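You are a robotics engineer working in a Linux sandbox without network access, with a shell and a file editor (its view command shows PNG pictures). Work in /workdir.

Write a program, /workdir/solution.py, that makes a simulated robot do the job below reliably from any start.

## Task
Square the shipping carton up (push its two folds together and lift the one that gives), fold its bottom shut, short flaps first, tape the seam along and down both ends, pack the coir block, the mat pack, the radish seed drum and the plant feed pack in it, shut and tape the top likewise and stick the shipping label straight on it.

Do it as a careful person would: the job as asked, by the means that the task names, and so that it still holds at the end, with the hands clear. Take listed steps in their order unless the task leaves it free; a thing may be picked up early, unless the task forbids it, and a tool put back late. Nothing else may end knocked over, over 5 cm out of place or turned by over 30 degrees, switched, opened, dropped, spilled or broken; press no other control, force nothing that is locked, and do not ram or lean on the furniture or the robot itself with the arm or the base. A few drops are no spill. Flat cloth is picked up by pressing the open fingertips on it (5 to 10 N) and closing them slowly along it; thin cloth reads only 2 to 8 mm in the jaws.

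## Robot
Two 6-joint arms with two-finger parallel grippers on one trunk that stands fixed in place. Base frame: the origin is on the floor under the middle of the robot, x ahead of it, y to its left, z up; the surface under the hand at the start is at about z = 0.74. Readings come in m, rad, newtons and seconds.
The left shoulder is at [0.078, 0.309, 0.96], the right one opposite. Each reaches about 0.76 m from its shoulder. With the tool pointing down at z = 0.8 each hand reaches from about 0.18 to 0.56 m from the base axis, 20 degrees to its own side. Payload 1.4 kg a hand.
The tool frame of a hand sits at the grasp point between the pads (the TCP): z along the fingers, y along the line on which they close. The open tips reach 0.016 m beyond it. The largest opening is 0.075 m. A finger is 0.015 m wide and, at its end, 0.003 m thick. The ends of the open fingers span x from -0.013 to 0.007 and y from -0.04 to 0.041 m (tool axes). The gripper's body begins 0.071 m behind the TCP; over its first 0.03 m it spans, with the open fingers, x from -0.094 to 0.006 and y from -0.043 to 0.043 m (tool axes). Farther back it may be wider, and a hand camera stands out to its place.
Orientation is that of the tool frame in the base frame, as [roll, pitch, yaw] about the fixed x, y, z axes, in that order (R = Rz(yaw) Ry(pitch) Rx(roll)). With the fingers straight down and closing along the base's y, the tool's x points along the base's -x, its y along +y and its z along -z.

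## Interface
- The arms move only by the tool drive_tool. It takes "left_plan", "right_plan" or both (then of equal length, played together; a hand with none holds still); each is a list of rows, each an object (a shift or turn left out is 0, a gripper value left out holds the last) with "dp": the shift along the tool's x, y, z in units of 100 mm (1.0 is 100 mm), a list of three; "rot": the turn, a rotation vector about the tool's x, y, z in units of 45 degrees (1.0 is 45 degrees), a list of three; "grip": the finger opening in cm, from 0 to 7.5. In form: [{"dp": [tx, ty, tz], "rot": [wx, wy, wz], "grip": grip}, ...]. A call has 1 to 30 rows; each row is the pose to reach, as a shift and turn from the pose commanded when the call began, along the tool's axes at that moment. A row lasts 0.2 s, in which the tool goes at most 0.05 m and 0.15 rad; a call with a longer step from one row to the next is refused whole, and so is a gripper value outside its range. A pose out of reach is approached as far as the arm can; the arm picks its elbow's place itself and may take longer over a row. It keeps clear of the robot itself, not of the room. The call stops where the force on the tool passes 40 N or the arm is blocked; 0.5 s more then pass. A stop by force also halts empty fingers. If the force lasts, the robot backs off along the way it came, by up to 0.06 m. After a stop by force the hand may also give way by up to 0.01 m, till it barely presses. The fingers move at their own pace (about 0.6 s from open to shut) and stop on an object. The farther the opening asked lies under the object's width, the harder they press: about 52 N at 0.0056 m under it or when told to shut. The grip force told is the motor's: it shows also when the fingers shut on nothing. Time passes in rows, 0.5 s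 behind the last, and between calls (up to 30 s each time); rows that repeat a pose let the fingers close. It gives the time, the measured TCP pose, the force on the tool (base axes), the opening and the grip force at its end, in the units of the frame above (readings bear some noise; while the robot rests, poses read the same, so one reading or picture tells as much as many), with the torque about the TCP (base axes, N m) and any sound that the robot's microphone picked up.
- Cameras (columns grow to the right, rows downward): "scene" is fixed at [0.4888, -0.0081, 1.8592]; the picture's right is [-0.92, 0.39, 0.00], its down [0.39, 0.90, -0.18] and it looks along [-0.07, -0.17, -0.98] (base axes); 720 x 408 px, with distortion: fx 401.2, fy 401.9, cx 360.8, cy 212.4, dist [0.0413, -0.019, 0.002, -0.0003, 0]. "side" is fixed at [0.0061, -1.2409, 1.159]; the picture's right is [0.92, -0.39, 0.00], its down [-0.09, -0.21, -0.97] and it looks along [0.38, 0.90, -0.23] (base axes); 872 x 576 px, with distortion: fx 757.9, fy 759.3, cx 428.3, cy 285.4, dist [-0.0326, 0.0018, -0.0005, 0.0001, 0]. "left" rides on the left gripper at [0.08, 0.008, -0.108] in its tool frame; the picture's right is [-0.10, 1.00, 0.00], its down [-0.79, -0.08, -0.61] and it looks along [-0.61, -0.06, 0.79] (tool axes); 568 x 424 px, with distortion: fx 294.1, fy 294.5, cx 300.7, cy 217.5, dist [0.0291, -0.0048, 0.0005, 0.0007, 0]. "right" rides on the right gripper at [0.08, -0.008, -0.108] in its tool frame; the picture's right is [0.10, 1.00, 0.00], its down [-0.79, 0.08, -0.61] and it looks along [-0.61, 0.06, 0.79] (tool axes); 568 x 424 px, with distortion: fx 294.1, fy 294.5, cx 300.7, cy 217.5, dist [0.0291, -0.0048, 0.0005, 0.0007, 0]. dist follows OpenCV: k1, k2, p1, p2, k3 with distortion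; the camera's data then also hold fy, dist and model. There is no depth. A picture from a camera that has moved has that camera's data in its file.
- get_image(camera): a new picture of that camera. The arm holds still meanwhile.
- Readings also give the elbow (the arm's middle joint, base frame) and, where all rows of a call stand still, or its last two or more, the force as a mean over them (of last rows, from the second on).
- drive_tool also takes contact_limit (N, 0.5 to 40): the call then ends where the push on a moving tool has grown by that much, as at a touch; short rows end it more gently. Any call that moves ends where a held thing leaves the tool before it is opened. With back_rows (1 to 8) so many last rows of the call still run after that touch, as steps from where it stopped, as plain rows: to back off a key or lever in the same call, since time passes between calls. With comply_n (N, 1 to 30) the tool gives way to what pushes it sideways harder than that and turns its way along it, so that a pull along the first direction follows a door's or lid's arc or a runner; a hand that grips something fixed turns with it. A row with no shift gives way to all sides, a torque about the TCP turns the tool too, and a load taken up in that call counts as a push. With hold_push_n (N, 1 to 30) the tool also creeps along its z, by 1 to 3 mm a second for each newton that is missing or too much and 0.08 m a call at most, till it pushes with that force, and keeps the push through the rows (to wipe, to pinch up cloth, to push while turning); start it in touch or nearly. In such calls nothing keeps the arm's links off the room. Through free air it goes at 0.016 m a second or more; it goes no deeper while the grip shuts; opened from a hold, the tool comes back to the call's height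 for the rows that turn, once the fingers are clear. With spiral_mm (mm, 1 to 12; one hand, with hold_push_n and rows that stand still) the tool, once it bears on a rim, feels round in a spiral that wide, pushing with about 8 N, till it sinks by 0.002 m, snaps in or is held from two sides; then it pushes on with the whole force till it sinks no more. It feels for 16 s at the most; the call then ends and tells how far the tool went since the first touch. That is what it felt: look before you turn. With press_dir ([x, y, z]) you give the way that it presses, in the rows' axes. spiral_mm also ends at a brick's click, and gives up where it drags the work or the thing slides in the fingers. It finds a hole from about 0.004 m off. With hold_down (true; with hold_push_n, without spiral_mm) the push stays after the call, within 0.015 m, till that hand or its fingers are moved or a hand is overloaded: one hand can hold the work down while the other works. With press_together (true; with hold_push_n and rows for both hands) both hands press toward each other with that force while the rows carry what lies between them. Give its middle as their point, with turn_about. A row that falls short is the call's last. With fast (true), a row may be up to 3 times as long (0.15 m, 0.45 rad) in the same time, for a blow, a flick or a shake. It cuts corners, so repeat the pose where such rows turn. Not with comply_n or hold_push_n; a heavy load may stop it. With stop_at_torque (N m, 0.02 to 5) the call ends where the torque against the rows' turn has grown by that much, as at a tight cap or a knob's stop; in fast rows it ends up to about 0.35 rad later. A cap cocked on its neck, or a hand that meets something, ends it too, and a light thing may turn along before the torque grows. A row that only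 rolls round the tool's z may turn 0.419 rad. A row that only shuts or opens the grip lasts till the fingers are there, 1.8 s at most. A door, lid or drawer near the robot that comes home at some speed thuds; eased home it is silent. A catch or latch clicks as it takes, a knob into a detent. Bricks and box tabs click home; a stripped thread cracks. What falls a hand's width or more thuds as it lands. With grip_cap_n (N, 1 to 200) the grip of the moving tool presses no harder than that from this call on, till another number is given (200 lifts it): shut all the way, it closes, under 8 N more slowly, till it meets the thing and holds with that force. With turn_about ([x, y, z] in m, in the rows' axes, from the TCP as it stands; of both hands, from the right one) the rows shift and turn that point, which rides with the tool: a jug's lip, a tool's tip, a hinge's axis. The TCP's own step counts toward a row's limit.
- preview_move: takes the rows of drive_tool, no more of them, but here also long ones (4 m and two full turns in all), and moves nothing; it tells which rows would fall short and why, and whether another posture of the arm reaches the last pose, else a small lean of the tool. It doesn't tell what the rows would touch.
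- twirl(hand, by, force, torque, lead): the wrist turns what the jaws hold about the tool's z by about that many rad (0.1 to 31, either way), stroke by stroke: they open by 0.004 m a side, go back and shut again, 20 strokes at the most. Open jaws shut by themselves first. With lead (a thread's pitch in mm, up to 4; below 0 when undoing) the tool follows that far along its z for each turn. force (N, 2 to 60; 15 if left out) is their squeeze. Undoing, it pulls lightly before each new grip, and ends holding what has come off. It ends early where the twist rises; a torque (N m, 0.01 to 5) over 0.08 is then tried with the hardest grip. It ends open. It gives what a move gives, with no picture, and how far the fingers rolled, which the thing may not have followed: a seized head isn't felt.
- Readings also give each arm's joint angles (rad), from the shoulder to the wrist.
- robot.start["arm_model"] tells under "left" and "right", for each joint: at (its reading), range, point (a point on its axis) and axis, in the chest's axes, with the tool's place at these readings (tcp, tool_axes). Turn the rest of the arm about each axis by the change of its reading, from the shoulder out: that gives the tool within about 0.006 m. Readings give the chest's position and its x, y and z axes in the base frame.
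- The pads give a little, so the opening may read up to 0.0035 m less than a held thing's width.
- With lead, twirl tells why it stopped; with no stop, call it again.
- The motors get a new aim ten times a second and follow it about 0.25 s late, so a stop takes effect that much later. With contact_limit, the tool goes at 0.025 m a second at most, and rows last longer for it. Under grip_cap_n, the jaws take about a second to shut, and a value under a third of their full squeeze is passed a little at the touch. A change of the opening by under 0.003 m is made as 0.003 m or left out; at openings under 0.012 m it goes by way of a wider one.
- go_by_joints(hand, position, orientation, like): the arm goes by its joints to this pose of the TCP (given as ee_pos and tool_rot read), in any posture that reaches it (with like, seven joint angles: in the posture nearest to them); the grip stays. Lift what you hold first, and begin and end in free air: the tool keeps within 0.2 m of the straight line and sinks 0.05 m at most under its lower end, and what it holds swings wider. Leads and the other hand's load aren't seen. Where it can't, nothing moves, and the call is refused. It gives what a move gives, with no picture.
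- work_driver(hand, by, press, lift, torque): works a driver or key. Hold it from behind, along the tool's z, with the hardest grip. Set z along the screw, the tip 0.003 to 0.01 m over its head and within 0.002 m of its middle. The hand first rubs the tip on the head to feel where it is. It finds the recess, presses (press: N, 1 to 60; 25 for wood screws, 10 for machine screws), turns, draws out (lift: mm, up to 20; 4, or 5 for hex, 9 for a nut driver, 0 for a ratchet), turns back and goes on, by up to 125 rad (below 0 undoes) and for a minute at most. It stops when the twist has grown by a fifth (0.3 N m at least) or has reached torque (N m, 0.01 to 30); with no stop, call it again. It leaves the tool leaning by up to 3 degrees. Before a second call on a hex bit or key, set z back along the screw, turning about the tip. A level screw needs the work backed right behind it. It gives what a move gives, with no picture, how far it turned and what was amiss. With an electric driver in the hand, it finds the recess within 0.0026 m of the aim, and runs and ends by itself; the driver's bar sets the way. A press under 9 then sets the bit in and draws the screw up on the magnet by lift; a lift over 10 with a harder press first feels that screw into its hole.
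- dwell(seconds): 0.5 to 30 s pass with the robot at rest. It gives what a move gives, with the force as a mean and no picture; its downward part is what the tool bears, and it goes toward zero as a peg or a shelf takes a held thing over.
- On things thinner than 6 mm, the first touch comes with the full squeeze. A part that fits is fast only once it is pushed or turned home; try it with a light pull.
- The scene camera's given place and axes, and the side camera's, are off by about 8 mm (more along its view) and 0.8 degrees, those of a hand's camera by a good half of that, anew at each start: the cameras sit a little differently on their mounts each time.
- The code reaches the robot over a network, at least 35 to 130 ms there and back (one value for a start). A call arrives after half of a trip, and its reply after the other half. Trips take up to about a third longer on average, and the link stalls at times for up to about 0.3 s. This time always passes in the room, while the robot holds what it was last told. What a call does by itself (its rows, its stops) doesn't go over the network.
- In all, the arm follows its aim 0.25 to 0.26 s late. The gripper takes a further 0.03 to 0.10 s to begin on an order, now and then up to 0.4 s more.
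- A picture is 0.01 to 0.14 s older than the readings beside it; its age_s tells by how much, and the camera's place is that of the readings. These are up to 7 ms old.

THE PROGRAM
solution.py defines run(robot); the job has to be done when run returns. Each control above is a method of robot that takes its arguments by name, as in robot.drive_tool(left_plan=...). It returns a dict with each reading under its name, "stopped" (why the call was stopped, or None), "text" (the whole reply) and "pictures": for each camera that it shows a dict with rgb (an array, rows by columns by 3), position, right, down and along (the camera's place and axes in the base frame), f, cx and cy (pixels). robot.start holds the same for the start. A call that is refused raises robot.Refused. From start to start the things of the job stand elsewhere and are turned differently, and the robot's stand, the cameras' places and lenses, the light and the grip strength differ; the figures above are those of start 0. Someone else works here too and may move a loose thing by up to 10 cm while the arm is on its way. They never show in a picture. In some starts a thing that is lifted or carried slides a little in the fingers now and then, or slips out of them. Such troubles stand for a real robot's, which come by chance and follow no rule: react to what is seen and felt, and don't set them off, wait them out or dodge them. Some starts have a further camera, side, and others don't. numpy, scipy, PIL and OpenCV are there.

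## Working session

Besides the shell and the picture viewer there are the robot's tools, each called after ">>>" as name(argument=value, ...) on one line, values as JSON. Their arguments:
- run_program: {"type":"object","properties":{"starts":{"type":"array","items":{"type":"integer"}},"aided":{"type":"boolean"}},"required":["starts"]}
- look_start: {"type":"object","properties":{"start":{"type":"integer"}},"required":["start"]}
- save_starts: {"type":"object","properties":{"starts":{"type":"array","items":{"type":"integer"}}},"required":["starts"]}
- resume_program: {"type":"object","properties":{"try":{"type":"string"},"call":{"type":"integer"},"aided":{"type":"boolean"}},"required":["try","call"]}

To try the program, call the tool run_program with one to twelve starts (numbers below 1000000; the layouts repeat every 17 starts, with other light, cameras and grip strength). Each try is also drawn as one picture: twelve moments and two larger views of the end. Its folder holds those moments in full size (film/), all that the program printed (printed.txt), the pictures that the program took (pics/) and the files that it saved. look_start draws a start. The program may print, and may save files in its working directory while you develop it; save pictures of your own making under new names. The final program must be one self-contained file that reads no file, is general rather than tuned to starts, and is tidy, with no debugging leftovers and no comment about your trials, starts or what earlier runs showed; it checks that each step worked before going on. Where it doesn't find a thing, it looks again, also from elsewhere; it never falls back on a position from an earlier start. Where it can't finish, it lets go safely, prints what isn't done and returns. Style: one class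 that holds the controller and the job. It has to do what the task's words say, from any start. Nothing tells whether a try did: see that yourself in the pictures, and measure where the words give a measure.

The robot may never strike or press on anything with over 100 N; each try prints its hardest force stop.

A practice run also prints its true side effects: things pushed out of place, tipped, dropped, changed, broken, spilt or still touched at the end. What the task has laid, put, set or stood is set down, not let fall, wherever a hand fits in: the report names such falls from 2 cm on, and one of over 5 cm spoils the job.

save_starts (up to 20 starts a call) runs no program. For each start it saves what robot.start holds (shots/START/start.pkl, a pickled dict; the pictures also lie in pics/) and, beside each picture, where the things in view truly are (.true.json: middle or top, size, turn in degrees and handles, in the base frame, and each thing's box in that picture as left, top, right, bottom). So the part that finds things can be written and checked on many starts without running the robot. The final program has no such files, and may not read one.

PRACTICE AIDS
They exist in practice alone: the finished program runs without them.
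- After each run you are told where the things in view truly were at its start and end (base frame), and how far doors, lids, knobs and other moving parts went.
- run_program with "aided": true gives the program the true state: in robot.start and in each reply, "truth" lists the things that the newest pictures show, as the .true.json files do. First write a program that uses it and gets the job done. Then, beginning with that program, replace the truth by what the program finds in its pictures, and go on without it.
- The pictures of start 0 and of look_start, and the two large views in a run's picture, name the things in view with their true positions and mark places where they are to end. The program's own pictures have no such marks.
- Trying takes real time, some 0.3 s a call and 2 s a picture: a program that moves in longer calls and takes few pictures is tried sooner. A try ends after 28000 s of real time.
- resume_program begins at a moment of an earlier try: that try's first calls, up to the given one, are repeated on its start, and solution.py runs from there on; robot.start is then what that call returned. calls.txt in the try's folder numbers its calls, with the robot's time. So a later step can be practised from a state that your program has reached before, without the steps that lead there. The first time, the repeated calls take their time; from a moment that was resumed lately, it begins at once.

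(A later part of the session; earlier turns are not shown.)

```bash
cd /workdir; python3 -c "
import json,pickle,numpy as np
for s in range(17):
    d=pickle.load(open(f'shots/{s}/start.pkl','rb'))
    print('=====',s, list(d['pictures']), 'scene',d['pictures']['scene']['position'],d['pictures']['scene']['f'],d['pictures']['scene']['rgb'].shape, 'chest',d['chest position'], d['left_ee_pos'], d['right_ee_pos'])
    t=json.load(open(f'shots/{s}/pics/000_scene.true.json'))
    for th in t['things']:
        if 'moves' in th:
            print('   ',th['name'],th['centre'],'piv',th['pivot'],'ax',th['axis'],th['now'])
        else:
            print('  ',th['name'],th.get('centre',th.get('top')),th['size'],th['yaw'],th.get('handles',''))
"; python3 -c "import mujoco" ; python3 -c "import cv2,scipy,numpy;print(cv2.__version__,scipy.__version__,numpy.__version__)"; python3 -c "import matplotlib"; which gcc g++ cc
```

```text
===== 0 ['scene', 'right', 'left', 'side'] scene [ 0.4888 -0.0081  1.8592] 401.2 (408, 720, 3) chest [0.0001, -0.0003, 0.96] [0.2845, 0.4256, 0.9507] [0.2362, -0.4939, 0.9933]
   shipping carton [0.417, -0.068, 0.741] [0.21, 0.101, 0.004] -89.0 
   coir block [0.435, 0.126, 0.756] [0.085, 0.052, 0.032] -72.0 
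   shipping carton inside [0.373, -0.069, 0.818] [0.198, 0.138] -89.0 
   mat pack [0.63, 0.001, 0.754] [0.095, 0.05, 0.028] -98.0 
   radish seed drum [0.63, -0.273, 0.762] [0.05, 0.05, 0.044] -25.0 
   plant feed pack [0.45, -0.371, 0.761] [0.04, 0.04, 0.042] -70.0 
   shipping label [0.535, 0.134, 0.815] [0.076, 0.114, 0.0] -81.0 
    shipping carton right bottom flap [0.337, -0.25, 0.744] piv [0.375, -0.249, 0.744] ax [-0.02, 1.0, -0.03] -0.0
   green tape gun [0.514, -0.481, 0.769] [0.307, 0.125, 0.058] 0.0 [[0.421, -0.498, 0.769]]
    shipping carton back bottom flap [0.332, -0.22, 0.75] piv [0.37, -0.219, 0.75] ax [0.02, -1.0, 0.0] 0.0
    shipping carton right wall [0.422, -0.248, 0.744] piv [0.42, -0.173, 0.743] ax [-1.0, -0.02, 0.0] 2.0
    shipping carton back wall [0.421, -0.218, 0.75] piv [0.424, -0.323, 0.749] ax [-1.0, -0.02, 0.0] 178.0
   label feeder [0.561, 0.138, 0.777] [0.12, 0.118, 0.075] -81.0 
    shipping carton right top flap [0.507, -0.246, 0.744] piv [0.468, -0.247, 0.744] ax [0.02, -1.0, 0.03] -0.0
===== 1 ['scene', 'right', 'left', 'side'] scene [ 0.3698 -0.1238  1.735 ] 530.4 (408, 720, 3) chest [0.0001, -0.0, 0.9602] [0.3792, 0.2811, 0.9525] [0.267, -0.057, 0.9532]
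   shipping carton [0.48, 0.073, 0.741] [0.21, 0.101, 0.004] -76.0 
   coir block [0.695, 0.125, 0.755] [0.085, 0.052, 0.032] 68.0 
   shipping carton inside [0.437, 0.062, 0.818] [0.198, 0.138] -76.0 
   mat pack [0.532, 0.293, 0.753] [0.095, 0.05, 0.028] -153.0 
   radish seed drum [0.747, -0.077, 0.761] [0.05, 0.05, 0.044] -159.0 
   plant feed pack [0.726, -0.174, 0.76] [0.04, 0.04, 0.042] -60.0 
   shipping label [0.405, 0.374, 0.815] [0.076, 0.114, 0.0] -76.0 
   label feeder [0.43, 0.38, 0.777] [0.12, 0.118, 0.075] -76.0 
    shipping carton back bottom flap [0.43, -0.094, 0.75] piv [0.467, -0.085, 0.75] ax [0.24, -0.97, 0.0] 0.0
    shipping carton front bottom flap [0.394, 0.051, 0.741] piv [0.431, 0.061, 0.741] ax [-0.24, 0.97, 0.0] 0.0
    shipping carton left bottom flap [0.39, 0.081, 0.748] piv [0.427, 0.091, 0.748] ax [0.24, -0.97, 0.03] 0.0
    shipping carton right bottom flap [0.441, -0.122, 0.744] piv [0.478, -0.113, 0.744] ax [-0.24, 0.97, -0.03] -0.0
    shipping carton left wall [0.473, 0.102, 0.748] piv [0.491, 0.029, 0.749] ax [-0.97, -0.24, 0.0] 2.0
    shipping carton left top flap [0.555, 0.123, 0.748] piv [0.518, 0.113, 0.748] ax [-0.24, 0.97, -0.03] 0.0
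    shipping carton back wall [0.516, -0.073, 0.75] piv [0.542, -0.174, 0.748] ax [-0.97, -0.24, 0.0] 178.0
    shipping carton right wall [0.524, -0.102, 0.744] piv [0.505, -0.029, 0.743] ax [-0.97, -0.24, 0.0] 2.0
===== 2 ['scene', 'right', 'left', 'side'] scene [ 0.0685 -0.0917  1.6907] 517.4 (408, 720, 3) chest [0.0, 0.0, 0.96] [0.3102, 0.1199, 0.9492] [0.3478, -0.1855, 0.9488]
   shipping carton [0.337, -0.026, 0.737] [0.21, 0.101, 0.004] -2.0 
   coir block [0.609, 0.208, 0.751] [0.085, 0.052, 0.032] 57.0 
   shipping carton inside [0.336, -0.07, 0.814] [0.198, 0.138] -2.0 
   mat pack [0.283, 0.182, 0.749] [0.095, 0.05, 0.028] -163.0 
   radish seed drum [0.487, -0.256, 0.757] [0.05, 0.05, 0.044] 141.0 
   plant feed pack [0.28, -0.238, 0.756] [0.04, 0.04, 0.042] -122.0 
   shipping label [0.407, 0.359, 0.81] [0.076, 0.114, 0.0] -80.0 
    shipping carton left top flap [0.31, 0.06, 0.743] piv [0.309, 0.022, 0.743] ax [-1.0, 0.03, -0.03] 0.0
    shipping carton front top flap [0.34, 0.063, 0.737] piv [0.339, 0.025, 0.737] ax [1.0, -0.03, 0.0] 0.0
    shipping carton left bottom flap [0.304, -0.109, 0.743] piv [0.305, -0.071, 0.743] ax [1.0, -0.03, 0.03] 0.0
    shipping carton front bottom flap [0.334, -0.114, 0.737] piv [0.335, -0.076, 0.737] ax [-1.0, 0.03, 0.0] 0.0
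    shipping carton left wall [0.307, -0.025, 0.743] piv [0.382, -0.027, 0.744] ax [-0.03, -1.0, 0.0] 2.0
    shipping carton back bottom flap [0.484, -0.12, 0.746] piv [0.485, -0.081, 0.746] ax [1.0, -0.03, 0.0] 0.0
    shipping carton right bottom flap [0.514, -0.117, 0.739] piv [0.515, -0.079, 0.739] ax [-1.0, 0.03, -0.03] -0.0
    shipping carton back top flap [0.49, 0.058, 0.746] piv [0.489, 0.02, 0.746] ax [-1.0, 0.03, 0.0] 0.0
    shipping carton back wall [0.487, -0.031, 0.746] piv [0.592, -0.034, 0.744] ax [-0.03, -1.0, 0.0] 178.0
===== 3 ['scene', 'right', 'left', 'side'] scene [0.122  0.2695 1.7581] 433.0 (408, 720, 3) chest [0.0, -0.0001, 0.96] [0.2733, 0.4397, 0.9562] [0.2805, -0.1905, 1.0187]
   shipping carton [0.337, -0.103, 0.748] [0.21, 0.101, 0.004] -90.0 
   coir block [0.51, 0.085, 0.762] [0.085, 0.052, 0.032] -102.0 
   shipping carton inside [0.292, -0.103, 0.824] [0.198, 0.138] -90.0 
   mat pack [0.366, 0.161, 0.76] [0.095, 0.05, 0.028] -179.0 
   radish seed drum [0.584, -0.252, 0.768] [0.05, 0.05, 0.044] -169.0 
   plant feed pack [0.593, -0.146, 0.767] [0.04, 0.04, 0.042] 173.0 
   shipping label [0.383, 0.327, 0.821] [0.076, 0.114, 0.0] -101.0 
   label feeder [0.409, 0.322, 0.783] [0.12, 0.118, 0.075] -101.0 
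    shipping carton back bottom flap [0.249, -0.253, 0.757] piv [0.287, -0.253, 0.757] ax [0.01, -1.0, 0.0] 0.0
    shipping carton back wall [0.338, -0.253, 0.757] piv [0.339, -0.358, 0.755] ax [-1.0, -0.01, 0.0] 178.0
    shipping carton right bottom flap [0.253, -0.283, 0.75] piv [0.291, -0.283, 0.75] ax [-0.01, 1.0, -0.03] -0.0
    shipping carton front bottom flap [0.248, -0.103, 0.748] piv [0.286, -0.103, 0.748] ax [-0.01, 1.0, 0.0] 0.0
    shipping carton right wall [0.338, -0.283, 0.75] piv [0.338, -0.208, 0.749] ax [-1.0, -0.01, 0.0] 2.0
    shipping carton left bottom flap [0.252, -0.073, 0.754] piv [0.29, -0.073, 0.754] ax [0.01, -1.0, 0.03] 0.0
    shipping carton left wall [0.337, -0.073, 0.754] piv [0.337, -0.148, 0.755] ax [-1.0, -0.01, 0.0] 2.0
    shipping carton back top flap [0.427, -0.252, 0.757] piv [0.389, -0.252, 0.757] ax [-0.01, 1.0, 0.0] 0.0
===== 4 ['scene', 'right', 'left', 'side'] scene [0.1797 0.1508 1.8347] 487.2 (408, 720, 3) chest [-0.0001, 0.0001, 0.9598] [0.362, 0.4679, 0.951] [0.3119, -0.2448, 1.0025]
   coir block [0.65, 0.048, 0.753] [0.085, 0.052, 0.032] 142.0 
   shipping carton inside [0.404, -0.117, 0.816] [0.198, 0.138] -108.0 
   mat pack [0.449, 0.062, 0.751] [0.095, 0.05, 0.028] 83.0 
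   radish seed drum [0.666, -0.221, 0.759] [0.05, 0.05, 0.044] -145.0 
   plant feed pack [0.347, -0.413, 0.758] [0.04, 0.04, 0.042] 28.0 
   shipping label [0.567, 0.214, 0.813] [0.076, 0.114, 0.0] -85.0 
    shipping carton back bottom flap [0.317, -0.247, 0.748] piv [0.353, -0.258, 0.748] ax [-0.3, -0.95, 0.0] 0.0
    shipping carton right bottom flap [0.312, -0.277, 0.742] piv [0.348, -0.288, 0.742] ax [0.3, 0.95, -0.03] -0.0
    shipping carton back wall [0.402, -0.274, 0.748] piv [0.37, -0.374, 0.746] ax [-0.95, 0.3, 0.0] 178.0
    shipping carton right wall [0.392, -0.302, 0.742] piv [0.415, -0.231, 0.741] ax [-0.95, 0.3, 0.0] 2.0
    shipping carton front bottom flap [0.362, -0.104, 0.739] piv [0.398, -0.115, 0.739] ax [0.3, 0.95, 0.0] 0.0
    shipping carton left bottom flap [0.375, -0.076, 0.746] piv [0.411, -0.088, 0.746] ax [-0.3, -0.95, 0.03] 0.0
    shipping carton back top flap [0.486, -0.3, 0.748] piv [0.45, -0.289, 0.748] ax [0.3, 0.95, 0.0] 0.0
    shipping carton right top flap [0.473, -0.328, 0.742] piv [0.437, -0.316, 0.742] ax [-0.3, -0.95, 0.03] -0.0
    shipping carton left wall [0.456, -0.102, 0.746] piv [0.433, -0.173, 0.747] ax [-0.95, 0.3, 0.0] 2.0
    shipping carton front top flap [0.531, -0.157, 0.739] piv [0.495, -0.146, 0.739] ax [-0.3, -0.95, 0.0] 0.0
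===== 5 ['scene', 'right', 'left', 'side'] scene [0.0357 0.0516 2.1054] 560.8 (408, 720, 3) chest [0.0, -0.0001, 0.9599] [0.253, 0.0955, 1.0139] [0.3229, -0.5247, 0.957]
   shipping carton [0.406, 0.003, 0.746] [0.21, 0.101, 0.004] -92.0 
   coir block [0.597, 0.152, 0.76] [0.085, 0.052, 0.032] 82.0 
   shipping carton inside [0.361, 0.005, 0.822] [0.198, 0.138] -92.0 
   mat pack [0.628, 0.032, 0.758] [0.095, 0.05, 0.028] -19.0 
   radish seed drum [0.606, -0.323, 0.766] [0.05, 0.05, 0.044] 131.0 
   plant feed pack [0.614, -0.239, 0.765] [0.04, 0.04, 0.042] -28.0 
   shipping label [0.417, 0.313, 0.819] [0.076, 0.114, 0.0] -92.0 
   green tape gun [0.447, -0.461, 0.773] [0.307, 0.125, 0.058] 2.0 [[0.354, -0.481, 0.773]]
    shipping carton left bottom flap [0.322, 0.037, 0.752] piv [0.36, 0.035, 0.752] ax [-0.04, -1.0, 0.03] 0.0
    shipping carton front bottom flap [0.317, 0.007, 0.746] piv [0.355, 0.005, 0.746] ax [0.04, 1.0, 0.0] 0.0
    shipping carton left wall [0.407, 0.033, 0.752] piv [0.404, -0.042, 0.753] ax [-1.0, 0.04, 0.0] 2.0
   label feeder [0.443, 0.312, 0.781] [0.12, 0.118, 0.075] -92.0 
    shipping carton left top flap [0.492, 0.03, 0.752] piv [0.453, 0.032, 0.752] ax [0.04, 1.0, -0.03] 0.0
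    shipping carton back bottom flap [0.311, -0.143, 0.755] piv [0.349, -0.145, 0.755] ax [-0.04, -1.0, 0.0] 0.0
    shipping carton front top flap [0.494, 0.0, 0.746] piv [0.456, 0.001, 0.746] ax [-0.04, -1.0, 0.0] 0.0
    shipping carton back wall [0.4, -0.147, 0.755] piv [0.396, -0.251, 0.753] ax [-1.0, 0.04, 0.0] 178.0
===== 6 ['scene', 'right', 'left', 'side'] scene [0.2286 0.1295 1.8408] 395.4 (408, 720, 3) chest [0.0001, 0.0, 0.96] [0.2658, 0.4552, 0.959] [0.3509, -0.1787, 0.9606]
   shipping carton [0.49, -0.035, 0.749] [0.21, 0.101, 0.004] -81.0 
   coir block [0.769, 0.169, 0.763] [0.085, 0.052, 0.032] 71.0 
   shipping carton inside [0.446, -0.042, 0.825] [0.198, 0.138] -81.0 
   mat pack [0.384, 0.179, 0.761] [0.095, 0.05, 0.028] -22.0 
   radish seed drum [0.516, -0.323, 0.769] [0.05, 0.05, 0.044] 66.0 
   plant feed pack [0.718, -0.171, 0.768] [0.04, 0.04, 0.042] -65.0 
   shipping label [0.483, 0.238, 0.822] [0.076, 0.114, 0.0] -81.0 
    shipping carton back bottom flap [0.425, -0.197, 0.758] piv [0.463, -0.191, 0.758] ax [0.15, -0.99, 0.0] 0.0
    shipping carton right bottom flap [0.434, -0.226, 0.751] piv [0.472, -0.22, 0.751] ax [-0.15, 0.99, -0.03] -0.0
    shipping carton front bottom flap [0.402, -0.049, 0.749] piv [0.44, -0.043, 0.749] ax [-0.15, 0.99, 0.0] 0.0
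    shipping carton back wall [0.513, -0.184, 0.758] piv [0.529, -0.287, 0.756] ax [-0.99, -0.15, 0.0] 178.0
    shipping carton left bottom flap [0.402, -0.019, 0.755] piv [0.439, -0.013, 0.755] ax [0.15, -0.99, 0.03] 0.0
    shipping carton right wall [0.518, -0.214, 0.751] piv [0.506, -0.139, 0.75] ax [-0.99, -0.15, 0.0] 2.0
    shipping carton left wall [0.486, -0.006, 0.755] piv [0.497, -0.08, 0.756] ax [-0.99, -0.15, 0.0] 2.0
    shipping carton back top flap [0.601, -0.17, 0.758] piv [0.563, -0.176, 0.758] ax [-0.15, 0.99, 0.0] 0.0
    shipping carton right top flap [0.602, -0.2, 0.751] piv [0.564, -0.206, 0.751] ax [0.15, -0.99, 0.03] -0.0
===== 7 ['scene', 'right', 'left', 'side'] scene [0.1253 0.1414 1.8268] 560.8 (408, 720, 3) chest [0.0, 0.0001, 0.9599] [0.352, 0.1814, 0.9513] [0.3116, -0.1139, 0.9879]
   shipping carton [0.336, 0.032, 0.739] [0.21, 0.101, 0.004] -75.0 
   coir block [0.611, 0.341, 0.753] [0.085, 0.052, 0.032] 72.0 
   shipping carton inside [0.293, 0.021, 0.815] [0.198, 0.138] -75.0 
   mat pack [0.508, 0.211, 0.751] [0.095, 0.05, 0.028] -90.0 
   radish seed drum [0.264, -0.3, 0.759] [0.05, 0.05, 0.044] 65.0 
   plant feed pack [0.509, -0.249, 0.758] [0.04, 0.04, 0.042] 119.0 
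   shipping label [0.329, 0.335, 0.812] [0.076, 0.114, 0.0] -88.0 
   label feeder [0.355, 0.336, 0.774] [0.12, 0.118, 0.075] -88.0 
    shipping carton left top flap [0.411, 0.083, 0.745] piv [0.374, 0.073, 0.745] ax [-0.26, 0.97, -0.03] 0.0
    shipping carton left wall [0.328, 0.061, 0.745] piv [0.348, -0.011, 0.746] ax [-0.97, -0.26, 0.0] 2.0
    shipping carton back bottom flap [0.289, -0.136, 0.748] piv [0.326, -0.126, 0.748] ax [0.26, -0.97, 0.0] 0.0
    shipping carton back wall [0.375, -0.113, 0.748] piv [0.402, -0.214, 0.746] ax [-0.97, -0.26, 0.0] 178.0
    shipping carton right bottom flap [0.301, -0.164, 0.741] piv [0.338, -0.154, 0.741] ax [-0.26, 0.97, -0.03] -0.0
    shipping carton right wall [0.383, -0.142, 0.741] piv [0.364, -0.069, 0.74] ax [-0.97, -0.26, 0.0] 2.0
    shipping carton front top flap [0.422, 0.055, 0.739] piv [0.385, 0.045, 0.739] ax [0.26, -0.97, 0.0] 0.0
    shipping carton left bottom flap [0.246, 0.039, 0.745] piv [0.283, 0.049, 0.745] ax [0.26, -0.97, 0.03] 0.0
===== 8 ['scene', 'right', 'left', 'side'] scene [ 0.1981 -0.1061  1.7858] 538.0 (408, 720, 3) chest [-0.0, -0.0002, 0.9601] [0.2542, 0.3803, 0.987] [0.2676, 0.0501, 0.9629]
   shipping carton [0.269, 0.214, 0.75] [0.21, 0.101, 0.004] -21.0 
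   coir block [0.431, 0.532, 0.765] [0.085, 0.052, 0.032] -144.0 
   shipping carton inside [0.253, 0.173, 0.827] [0.198, 0.138] -21.0 
   mat pack [0.404, 0.379, 0.763] [0.095, 0.05, 0.028] -22.0 
   radish seed drum [0.364, -0.094, 0.771] [0.05, 0.05, 0.044] -155.0 
   plant feed pack [0.538, 0.053, 0.77] [0.04, 0.04, 0.042] -157.0 
   shipping label [0.134, 0.546, 0.824] [0.076, 0.114, 0.0] -23.0 
    shipping carton front bottom flap [0.237, 0.131, 0.75] piv [0.251, 0.167, 0.75] ax [-0.93, 0.36, 0.0] 0.0
    shipping carton back bottom flap [0.377, 0.078, 0.76] piv [0.391, 0.114, 0.76] ax [0.93, -0.36, 0.0] 0.0
    shipping carton left bottom flap [0.21, 0.146, 0.757] piv [0.224, 0.181, 0.757] ax [0.93, -0.36, 0.03] 0.0
    shipping carton left top flap [0.271, 0.304, 0.757] piv [0.257, 0.269, 0.757] ax [-0.93, 0.36, -0.03] 0.0
    shipping carton right bottom flap [0.407, 0.071, 0.753] piv [0.42, 0.106, 0.753] ax [-0.93, 0.36, -0.03] -0.0
    shipping carton front top flap [0.301, 0.297, 0.75] piv [0.287, 0.262, 0.75] ax [0.93, -0.36, 0.0] 0.0
    shipping carton left wall [0.241, 0.225, 0.757] piv [0.311, 0.198, 0.758] ax [-0.36, -0.93, 0.0] 2.0
    shipping carton back wall [0.409, 0.161, 0.76] piv [0.507, 0.123, 0.758] ax [-0.36, -0.93, 0.0] 178.0
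    shipping carton right wall [0.437, 0.15, 0.753] piv [0.367, 0.177, 0.752] ax [-0.36, -0.93, 0.0] 2.0
===== 9 ['scene', 'right', 'left', 'side'] scene [0.2036 0.0605 1.8481] 560.8 (408, 720, 3) chest [-0.0, -0.0, 0.9601] [0.2903, 0.2737, 1.0149] [0.309, -0.3651, 0.9571]
   shipping carton [0.466, 0.202, 0.748] [0.21, 0.101, 0.004] 38.0 
   coir block [0.593, 0.511, 0.762] [0.085, 0.052, 0.032] 117.0 
   shipping carton inside [0.493, 0.166, 0.825] [0.198, 0.138] 38.0 
   mat pack [0.355, 0.364, 0.76] [0.095, 0.05, 0.028] 120.0 
   radish seed drum [0.515, -0.126, 0.768] [0.05, 0.05, 0.044] -91.0 
   plant feed pack [0.504, -0.009, 0.767] [0.04, 0.04, 0.042] 162.0 
   shipping label [0.386, 0.53, 0.822] [0.076, 0.114, 0.0] -81.0 
    shipping carton left top flap [0.39, 0.251, 0.755] piv [0.413, 0.22, 0.755] ax [-0.79, -0.61, -0.03] 0.0
    shipping carton front top flap [0.412, 0.272, 0.748] piv [0.435, 0.242, 0.748] ax [0.79, 0.61, 0.0] 0.0
    shipping carton left wall [0.442, 0.183, 0.755] piv [0.501, 0.229, 0.756] ax [0.61, -0.79, 0.0] 2.0
    shipping carton back top flap [0.531, 0.363, 0.757] piv [0.554, 0.333, 0.757] ax [-0.79, -0.61, 0.0] 0.0
    shipping carton left bottom flap [0.494, 0.116, 0.755] piv [0.47, 0.146, 0.755] ax [0.79, 0.61, 0.03] 0.0
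   label feeder [0.412, 0.534, 0.784] [0.12, 0.118, 0.075] -81.0 
    shipping carton front bottom flap [0.52, 0.131, 0.748] piv [0.497, 0.162, 0.748] ax [-0.79, -0.61, 0.0] 0.0
    shipping carton right top flap [0.557, 0.379, 0.751] piv [0.58, 0.348, 0.751] ax [0.79, 0.61, 0.03] -0.0
    shipping carton back wall [0.585, 0.293, 0.757] piv [0.668, 0.357, 0.755] ax [0.61, -0.79, 0.0] 178.0
===== 10 ['scene', 'right', 'left', 'side'] scene [ 0.2748 -0.1613  1.8204] 536.1 (408, 720, 3) chest [-0.0001, -0.0004, 0.9601] [0.2874, 0.1764, 1.0104] [0.2912, -0.4093, 0.9811]
   shipping carton [0.454, 0.058, 0.748] [0.21, 0.101, 0.004] -65.0 
   coir block [0.481, 0.422, 0.762] [0.085, 0.052, 0.032] -159.0 
   shipping carton inside [0.414, 0.039, 0.825] [0.198, 0.138] -65.0 
   mat pack [0.27, 0.23, 0.76] [0.095, 0.05, 0.028] -87.0 
   radish seed drum [0.658, 0.109, 0.768] [0.05, 0.05, 0.044] 174.0 
   plant feed pack [0.705, -0.201, 0.767] [0.04, 0.04, 0.042] -135.0 
   shipping label [0.261, 0.397, 0.821] [0.076, 0.114, 0.0] -84.0 
    shipping carton left bottom flap [0.364, 0.049, 0.755] piv [0.399, 0.065, 0.755] ax [0.42, -0.91, 0.03] 0.0
    shipping carton left wall [0.441, 0.085, 0.755] piv [0.473, 0.017, 0.755] ax [-0.91, -0.42, 0.0] 2.0
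   label feeder [0.287, 0.399, 0.784] [0.12, 0.118, 0.075] -84.0 
    shipping carton front bottom flap [0.373, 0.02, 0.748] piv [0.408, 0.036, 0.748] ax [-0.42, 0.91, 0.0] 0.0
    shipping carton left top flap [0.518, 0.121, 0.755] piv [0.484, 0.105, 0.755] ax [-0.42, 0.91, -0.03] 0.0
   green tape gun [0.56, -0.379, 0.775] [0.307, 0.125, 0.058] -4.0 [[0.466, -0.39, 0.775]]
    shipping carton front top flap [0.535, 0.095, 0.748] piv [0.5, 0.079, 0.748] ax [0.42, -0.91, 0.0] 0.0
    shipping carton right bottom flap [0.453, -0.141, 0.751] piv [0.487, -0.125, 0.751] ax [-0.42, 0.91, -0.03] -0.0
    shipping carton back bottom flap [0.437, -0.116, 0.757] piv [0.471, -0.099, 0.757] ax [0.42, -0.91, 0.0] 0.0
===== 11 ['scene', 'right', 'left', 'side'] scene [ 0.1413 -0.144   1.8378] 541.0 (408, 720, 3) chest [-0.0001, -0.0001, 0.9599] [0.2966, 0.4007, 0.9547] [0.2096, -0.5112, 0.9959]
   shipping carton [0.524, -0.202, 0.745] [0.21, 0.101, 0.004] -132.0 
   coir block [0.466, 0.05, 0.76] [0.085, 0.052, 0.032] -96.0 
   shipping carton inside [0.491, -0.172, 0.822] [0.198, 0.138] -132.0 
   mat pack [0.65, 0.02, 0.758] [0.095, 0.05, 0.028] -40.0 
   radish seed drum [0.59, -0.411, 0.766] [0.05, 0.05, 0.044] 154.0 
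   plant feed pack [0.67, -0.48, 0.765] [0.04, 0.04, 0.042] 170.0 
   shipping label [0.692, 0.147, 0.819] [0.076, 0.114, 0.0] -76.0 
   green tape gun [0.412, -0.643, 0.773] [0.307, 0.125, 0.058] 14.0 [[0.325, -0.682, 0.773]]
    shipping carton right wall [0.403, -0.336, 0.748] piv [0.453, -0.28, 0.747] ax [-0.74, 0.67, 0.0] 2.0
    shipping carton right bottom flap [0.34, -0.278, 0.748] piv [0.368, -0.304, 0.748] ax [0.67, 0.74, -0.03] -0.0
    shipping carton right top flap [0.466, -0.392, 0.748] piv [0.437, -0.367, 0.748] ax [-0.67, -0.74, 0.03] -0.0
    shipping carton back wall [0.423, -0.313, 0.754] piv [0.352, -0.391, 0.753] ax [-0.74, 0.67, 0.0] 178.0
    shipping carton back bottom flap [0.357, -0.253, 0.754] piv [0.385, -0.279, 0.754] ax [-0.67, -0.74, 0.0] 0.0
    shipping carton back top flap [0.489, -0.373, 0.754] piv [0.46, -0.347, 0.754] ax [0.67, 0.74, 0.0] 0.0
===== 12 ['scene', 'right', 'left', 'side'] scene [ 0.3025 -0.0328  1.7884] 470.7 (408, 720, 3) chest [0.0001, -0.0001, 0.96] [0.3215, 0.0852, 0.9518] [0.2542, -0.4694, 1.0134]
   shipping carton [0.415, -0.01, 0.738] [0.21, 0.101, 0.004] -89.0 
   coir block [0.475, 0.163, 0.753] [0.085, 0.052, 0.032] -179.0 
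   shipping carton inside [0.371, -0.011, 0.815] [0.198, 0.138] -89.0 
   mat pack [0.62, 0.004, 0.751] [0.095, 0.05, 0.028] 102.0 
   radish seed drum [0.506, -0.35, 0.759] [0.05, 0.05, 0.044] 34.0 
   plant feed pack [0.653, -0.276, 0.758] [0.04, 0.04, 0.042] 137.0 
   shipping label [0.408, 0.3, 0.812] [0.076, 0.114, 0.0] -89.0 
    shipping carton left bottom flap [0.33, 0.018, 0.745] piv [0.368, 0.019, 0.745] ax [0.02, -1.0, 0.03] 0.0
    shipping carton front bottom flap [0.326, -0.012, 0.738] piv [0.365, -0.011, 0.738] ax [-0.02, 1.0, 0.0] 0.0
    shipping carton left wall [0.415, 0.02, 0.745] piv [0.416, -0.055, 0.746] ax [-1.0, -0.02, 0.0] 2.0
    shipping carton left top flap [0.499, 0.022, 0.745] piv [0.461, 0.021, 0.745] ax [-0.02, 1.0, -0.03] 0.0
    shipping carton front top flap [0.504, -0.008, 0.738] piv [0.466, -0.009, 0.738] ax [0.02, -1.0, 0.0] 0.0
   label feeder [0.434, 0.3, 0.774] [0.12, 0.118, 0.075] -89.0 
    shipping carton back bottom flap [0.33, -0.162, 0.747] piv [0.368, -0.161, 0.747] ax [0.02, -1.0, 0.0] 0.0
    shipping carton back wall [0.418, -0.16, 0.747] piv [0.421, -0.265, 0.746] ax [-1.0, -0.02, 0.0] 178.0
    shipping carton right bottom flap [0.334, -0.192, 0.741] piv [0.372, -0.191, 0.741] ax [-0.02, 1.0, -0.03] -0.0
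===== 13 ['scene', 'right', 'left', 'side'] scene [ 0.0979 -0.0403  2.0855] 560.8 (408, 720, 3) chest [0.0, -0.0, 0.9601] [0.3034, 0.1444, 0.9575] [0.3179, -0.1034, 0.9582]
   shipping carton [0.357, 0.069, 0.746] [0.21, 0.101, 0.004] -65.0 
   coir block [0.573, 0.121, 0.76] [0.085, 0.052, 0.032] 124.0 
   shipping carton inside [0.317, 0.05, 0.823] [0.198, 0.138] -65.0 
   mat pack [0.624, 0.254, 0.758] [0.095, 0.05, 0.028] -16.0 
   radish seed drum [0.411, -0.24, 0.766] [0.05, 0.05, 0.044] 164.0 
   plant feed pack [0.562, -0.191, 0.765] [0.04, 0.04, 0.042] -114.0 
   shipping label [0.405, 0.307, 0.82] [0.076, 0.114, 0.0] -102.0 
    shipping carton back bottom flap [0.341, -0.104, 0.755] piv [0.376, -0.088, 0.755] ax [0.43, -0.9, 0.0] 0.0
    shipping carton right bottom flap [0.358, -0.13, 0.749] piv [0.392, -0.113, 0.749] ax [-0.43, 0.9, -0.03] -0.0
    shipping carton left wall [0.344, 0.097, 0.753] piv [0.376, 0.029, 0.754] ax [-0.9, -0.43, 0.0] 2.0
    shipping carton left bottom flap [0.268, 0.06, 0.753] piv [0.302, 0.076, 0.753] ax [0.43, -0.9, 0.03] 0.0
    shipping carton back wall [0.421, -0.066, 0.755] piv [0.466, -0.161, 0.753] ax [-0.9, -0.43, 0.0] 178.0
    shipping carton left top flap [0.421, 0.133, 0.753] piv [0.387, 0.117, 0.753] ax [-0.43, 0.9, -0.03] 0.0
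    shipping carton right wall [0.434, -0.094, 0.749] piv [0.402, -0.026, 0.748] ax [-0.9, -0.43, 0.0] 2.0
    shipping carton front bottom flap [0.277, 0.031, 0.746] piv [0.311, 0.048, 0.746] ax [-0.43, 0.9, 0.0] 0.0
    shipping carton front top flap [0.437, 0.107, 0.746] piv [0.403, 0.091, 0.746] ax [0.43, -0.9, 0.0] 0.0
===== 14 ['scene', 'right', 'left', 'side'] scene [0.387  0.2184 1.823 ] 400.7 (408, 720, 3) chest [-0.0, 0.0, 0.96] [0.3284, 0.521, 0.9486] [0.3112, -0.1177, 0.9476]
   shipping carton [0.437, -0.041, 0.736] [0.21, 0.101, 0.004] -87.0 
   coir block [0.507, 0.211, 0.75] [0.085, 0.052, 0.032] -125.0 
   shipping carton inside [0.392, -0.043, 0.812] [0.198, 0.138] -87.0 
   mat pack [0.327, 0.182, 0.748] [0.095, 0.05, 0.028] 13.0 
   radish seed drum [0.554, -0.322, 0.756] [0.05, 0.05, 0.044] -87.0 
   plant feed pack [0.271, -0.253, 0.755] [0.04, 0.04, 0.042] -43.0 
   shipping label [0.404, 0.372, 0.809] [0.076, 0.114, 0.0] -101.0 
    shipping carton back bottom flap [0.355, -0.195, 0.745] piv [0.393, -0.193, 0.745] ax [0.05, -1.0, 0.0] 0.0
    shipping carton front bottom flap [0.348, -0.045, 0.736] piv [0.386, -0.043, 0.736] ax [-0.05, 1.0, 0.0] 0.0
    shipping carton left bottom flap [0.35, -0.015, 0.742] piv [0.389, -0.013, 0.742] ax [0.05, -1.0, 0.03] 0.0
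    shipping carton right bottom flap [0.36, -0.224, 0.738] piv [0.398, -0.223, 0.738] ax [-0.05, 1.0, -0.03] -0.0
   label feeder [0.43, 0.367, 0.771] [0.12, 0.118, 0.075] -101.0 
    shipping carton back wall [0.443, -0.191, 0.745] piv [0.448, -0.295, 0.743] ax [-1.0, -0.05, 0.0] 178.0
    shipping carton left wall [0.435, -0.011, 0.742] piv [0.439, -0.086, 0.743] ax [-1.0, -0.05, 0.0] 2.0
    shipping carton right wall [0.445, -0.221, 0.738] piv [0.441, -0.146, 0.737] ax [-1.0, -0.05, 0.0] 2.0
    shipping carton back top flap [0.532, -0.187, 0.745] piv [0.494, -0.188, 0.745] ax [-0.05, 1.0, 0.0] 0.0
===== 15 ['scene', 'right', 'left', 'side'] scene [ 0.153  -0.0775  1.8391] 513.5 (408, 720, 3) chest [0.0001, -0.0, 0.96] [0.3619, 0.2715, 0.9585] [0.2889, -0.4173, 0.9851]
   shipping carton [0.463, 0.052, 0.747] [0.21, 0.101, 0.004] -71.0 
   coir block [0.679, 0.22, 0.761] [0.085, 0.052, 0.032] 120.0 
   shipping carton inside [0.421, 0.038, 0.823] [0.198, 0.138] -71.0 
   mat pack [0.56, 0.253, 0.759] [0.095, 0.05, 0.028] 26.0 
   radish seed drum [0.702, 0.031, 0.767] [0.05, 0.05, 0.044] -50.0 
   plant feed pack [0.73, -0.052, 0.766] [0.04, 0.04, 0.042] 47.0 
   shipping label [0.32, 0.48, 0.82] [0.076, 0.114, 0.0] -105.0 
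   label feeder [0.346, 0.473, 0.782] [0.12, 0.118, 0.075] -105.0 
    shipping carton left wall [0.453, 0.081, 0.753] piv [0.477, 0.01, 0.754] ax [-0.95, -0.33, 0.0] 2.0
    shipping carton left bottom flap [0.373, 0.053, 0.753] piv [0.409, 0.066, 0.753] ax [0.33, -0.94, 0.03] 0.0
    shipping carton left top flap [0.533, 0.109, 0.753] piv [0.497, 0.096, 0.753] ax [-0.33, 0.94, -0.03] 0.0
    shipping carton front bottom flap [0.379, 0.023, 0.747] piv [0.415, 0.036, 0.747] ax [-0.33, 0.95, 0.0] 0.0
    shipping carton front top flap [0.547, 0.081, 0.747] piv [0.511, 0.069, 0.747] ax [0.33, -0.95, 0.0] 0.0
    shipping carton right bottom flap [0.441, -0.146, 0.749] piv [0.477, -0.133, 0.749] ax [-0.33, 0.94, -0.03] -0.0
    shipping carton back bottom flap [0.428, -0.118, 0.756] piv [0.464, -0.106, 0.756] ax [0.33, -0.95, 0.0] 0.0
    shipping carton back wall [0.512, -0.089, 0.756] piv [0.546, -0.189, 0.754] ax [-0.95, -0.33, 0.0] 178.0
===== 16 ['scene', 'right', 'left', 'side'] scene [0.2745 0.1321 1.745 ] 368.6 (408, 720, 3) chest [-0.0001, 0.0001, 0.9599] [0.3164, 0.2383, 0.9887] [0.2685, -0.0405, 0.9508]
   shipping carton [0.373, 0.052, 0.739] [0.21, 0.101, 0.004] -93.0 
   coir block [0.603, 0.196, 0.753] [0.085, 0.052, 0.032] -59.0 
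   shipping carton inside [0.329, 0.055, 0.816] [0.198, 0.138] -93.0 
   mat pack [0.315, 0.254, 0.751] [0.095, 0.05, 0.028] -161.0 
   radish seed drum [0.562, 0.098, 0.759] [0.05, 0.05, 0.044] 90.0 
   plant feed pack [0.514, -0.251, 0.758] [0.04, 0.04, 0.042] 127.0 
   shipping label [0.488, 0.332, 0.813] [0.076, 0.114, 0.0] -91.0 
    shipping carton back bottom flap [0.277, -0.093, 0.748] piv [0.315, -0.095, 0.748] ax [-0.05, -1.0, 0.0] 0.0
    shipping carton back wall [0.365, -0.097, 0.748] piv [0.36, -0.202, 0.746] ax [-1.0, 0.05, 0.0] 178.0
    shipping carton front bottom flap [0.285, 0.057, 0.739] piv [0.323, 0.055, 0.739] ax [0.05, 1.0, 0.0] 0.0
    shipping carton left bottom flap [0.29, 0.087, 0.746] piv [0.328, 0.085, 0.746] ax [-0.05, -1.0, 0.03] 0.0
    shipping carton left wall [0.375, 0.082, 0.746] piv [0.371, 0.008, 0.747] ax [-1.0, 0.05, 0.0] 2.0
    shipping carton back top flap [0.454, -0.102, 0.748] piv [0.416, -0.1, 0.748] ax [0.05, 1.0, 0.0] 0.0
    shipping carton front top flap [0.462, 0.048, 0.739] piv [0.424, 0.05, 0.739] ax [-0.05, -1.0, 0.0] 0.0
    shipping carton left top flap [0.46, 0.078, 0.746] piv [0.421, 0.08, 0.746] ax [0.05, 1.0, -0.03] 0.0
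   label feeder [0.514, 0.332, 0.775] [0.12, 0.118, 0.075] -91.0 
4.12.0 1.16.1 2.3.5Traceback (most recent call last):
  File "<string>", line 1, in <module>
    import matplotlib
ModuleNotFoundError: No module named 'matplotlib'
which: no gcc in (/usr/local/sbin:/usr/local/bin:/usr/sbin:/usr/bin:/sbin:/bin)
which: no g++ in (/usr/local/sbin:/usr/local/bin:/usr/sbin:/usr/bin:/sbin:/bin)
which: no cc in (/usr/local/sbin:/usr/local/bin:/usr/sbin:/usr/bin:/sbin:/bin)
```

```bash
cd /workdir; python3 -c "import mujoco; print(mujoco.__version__)"; python3 -c "
import importlib.metadata as m
print(sorted((d.metadata['Name'],d.version) for d in m.distributions()))"
mkdir -p v; python3 -c "
import pickle,numpy as np,cv2
ims=[]
for s in range(17):
    d=pickle.load(open(f'shots/{s}/start.pkl','rb'))
    im=d['pictures']['scene']['rgb'][:,:,::-1].copy()
    cv2.putText(im,str(s),(10,30),0,1,(0,255,255),2)
    ims.append(im)
ims.append(ims[0]*0)
for k in range(3):
    a=ims[k*6:k*6+6]
    cv2.imwrite(f'v/scenes{k}.png',np.vstack([np.hstack(a[i*2:i*2+2]) for i in range(3)]))
d=pickle.load(open(f'shots/0/start.pkl','rb'))
im=d['pictures']['side']['rgb'][:,:,::-1]
cv2.imwrite('v/side0.png',cv2.resize(im[170:480,280:770],None,fx=3,fy=3,interpolation=cv2.INTER_CUBIC))
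"
```

```text
3.10.0
[('PyOpenGL', '3.1.10'), ('absl-py', '2.2.2'), ('etils', '1.12.0'), ('fsspec', '2024.12.0'), ('glfw', '2.10.0'), ('importlib_resources', '6.4.4'), ('mujoco', '3.10.0'), ('numpy', '2.3.5'), ('opencv-python-headless', '4.12.0.88'), ('pillow', '12.3.0'), ('scipy', '1.16.1'), ('typing_extensions', '4.15.0'), ('zipp', '3.21.0')]
```

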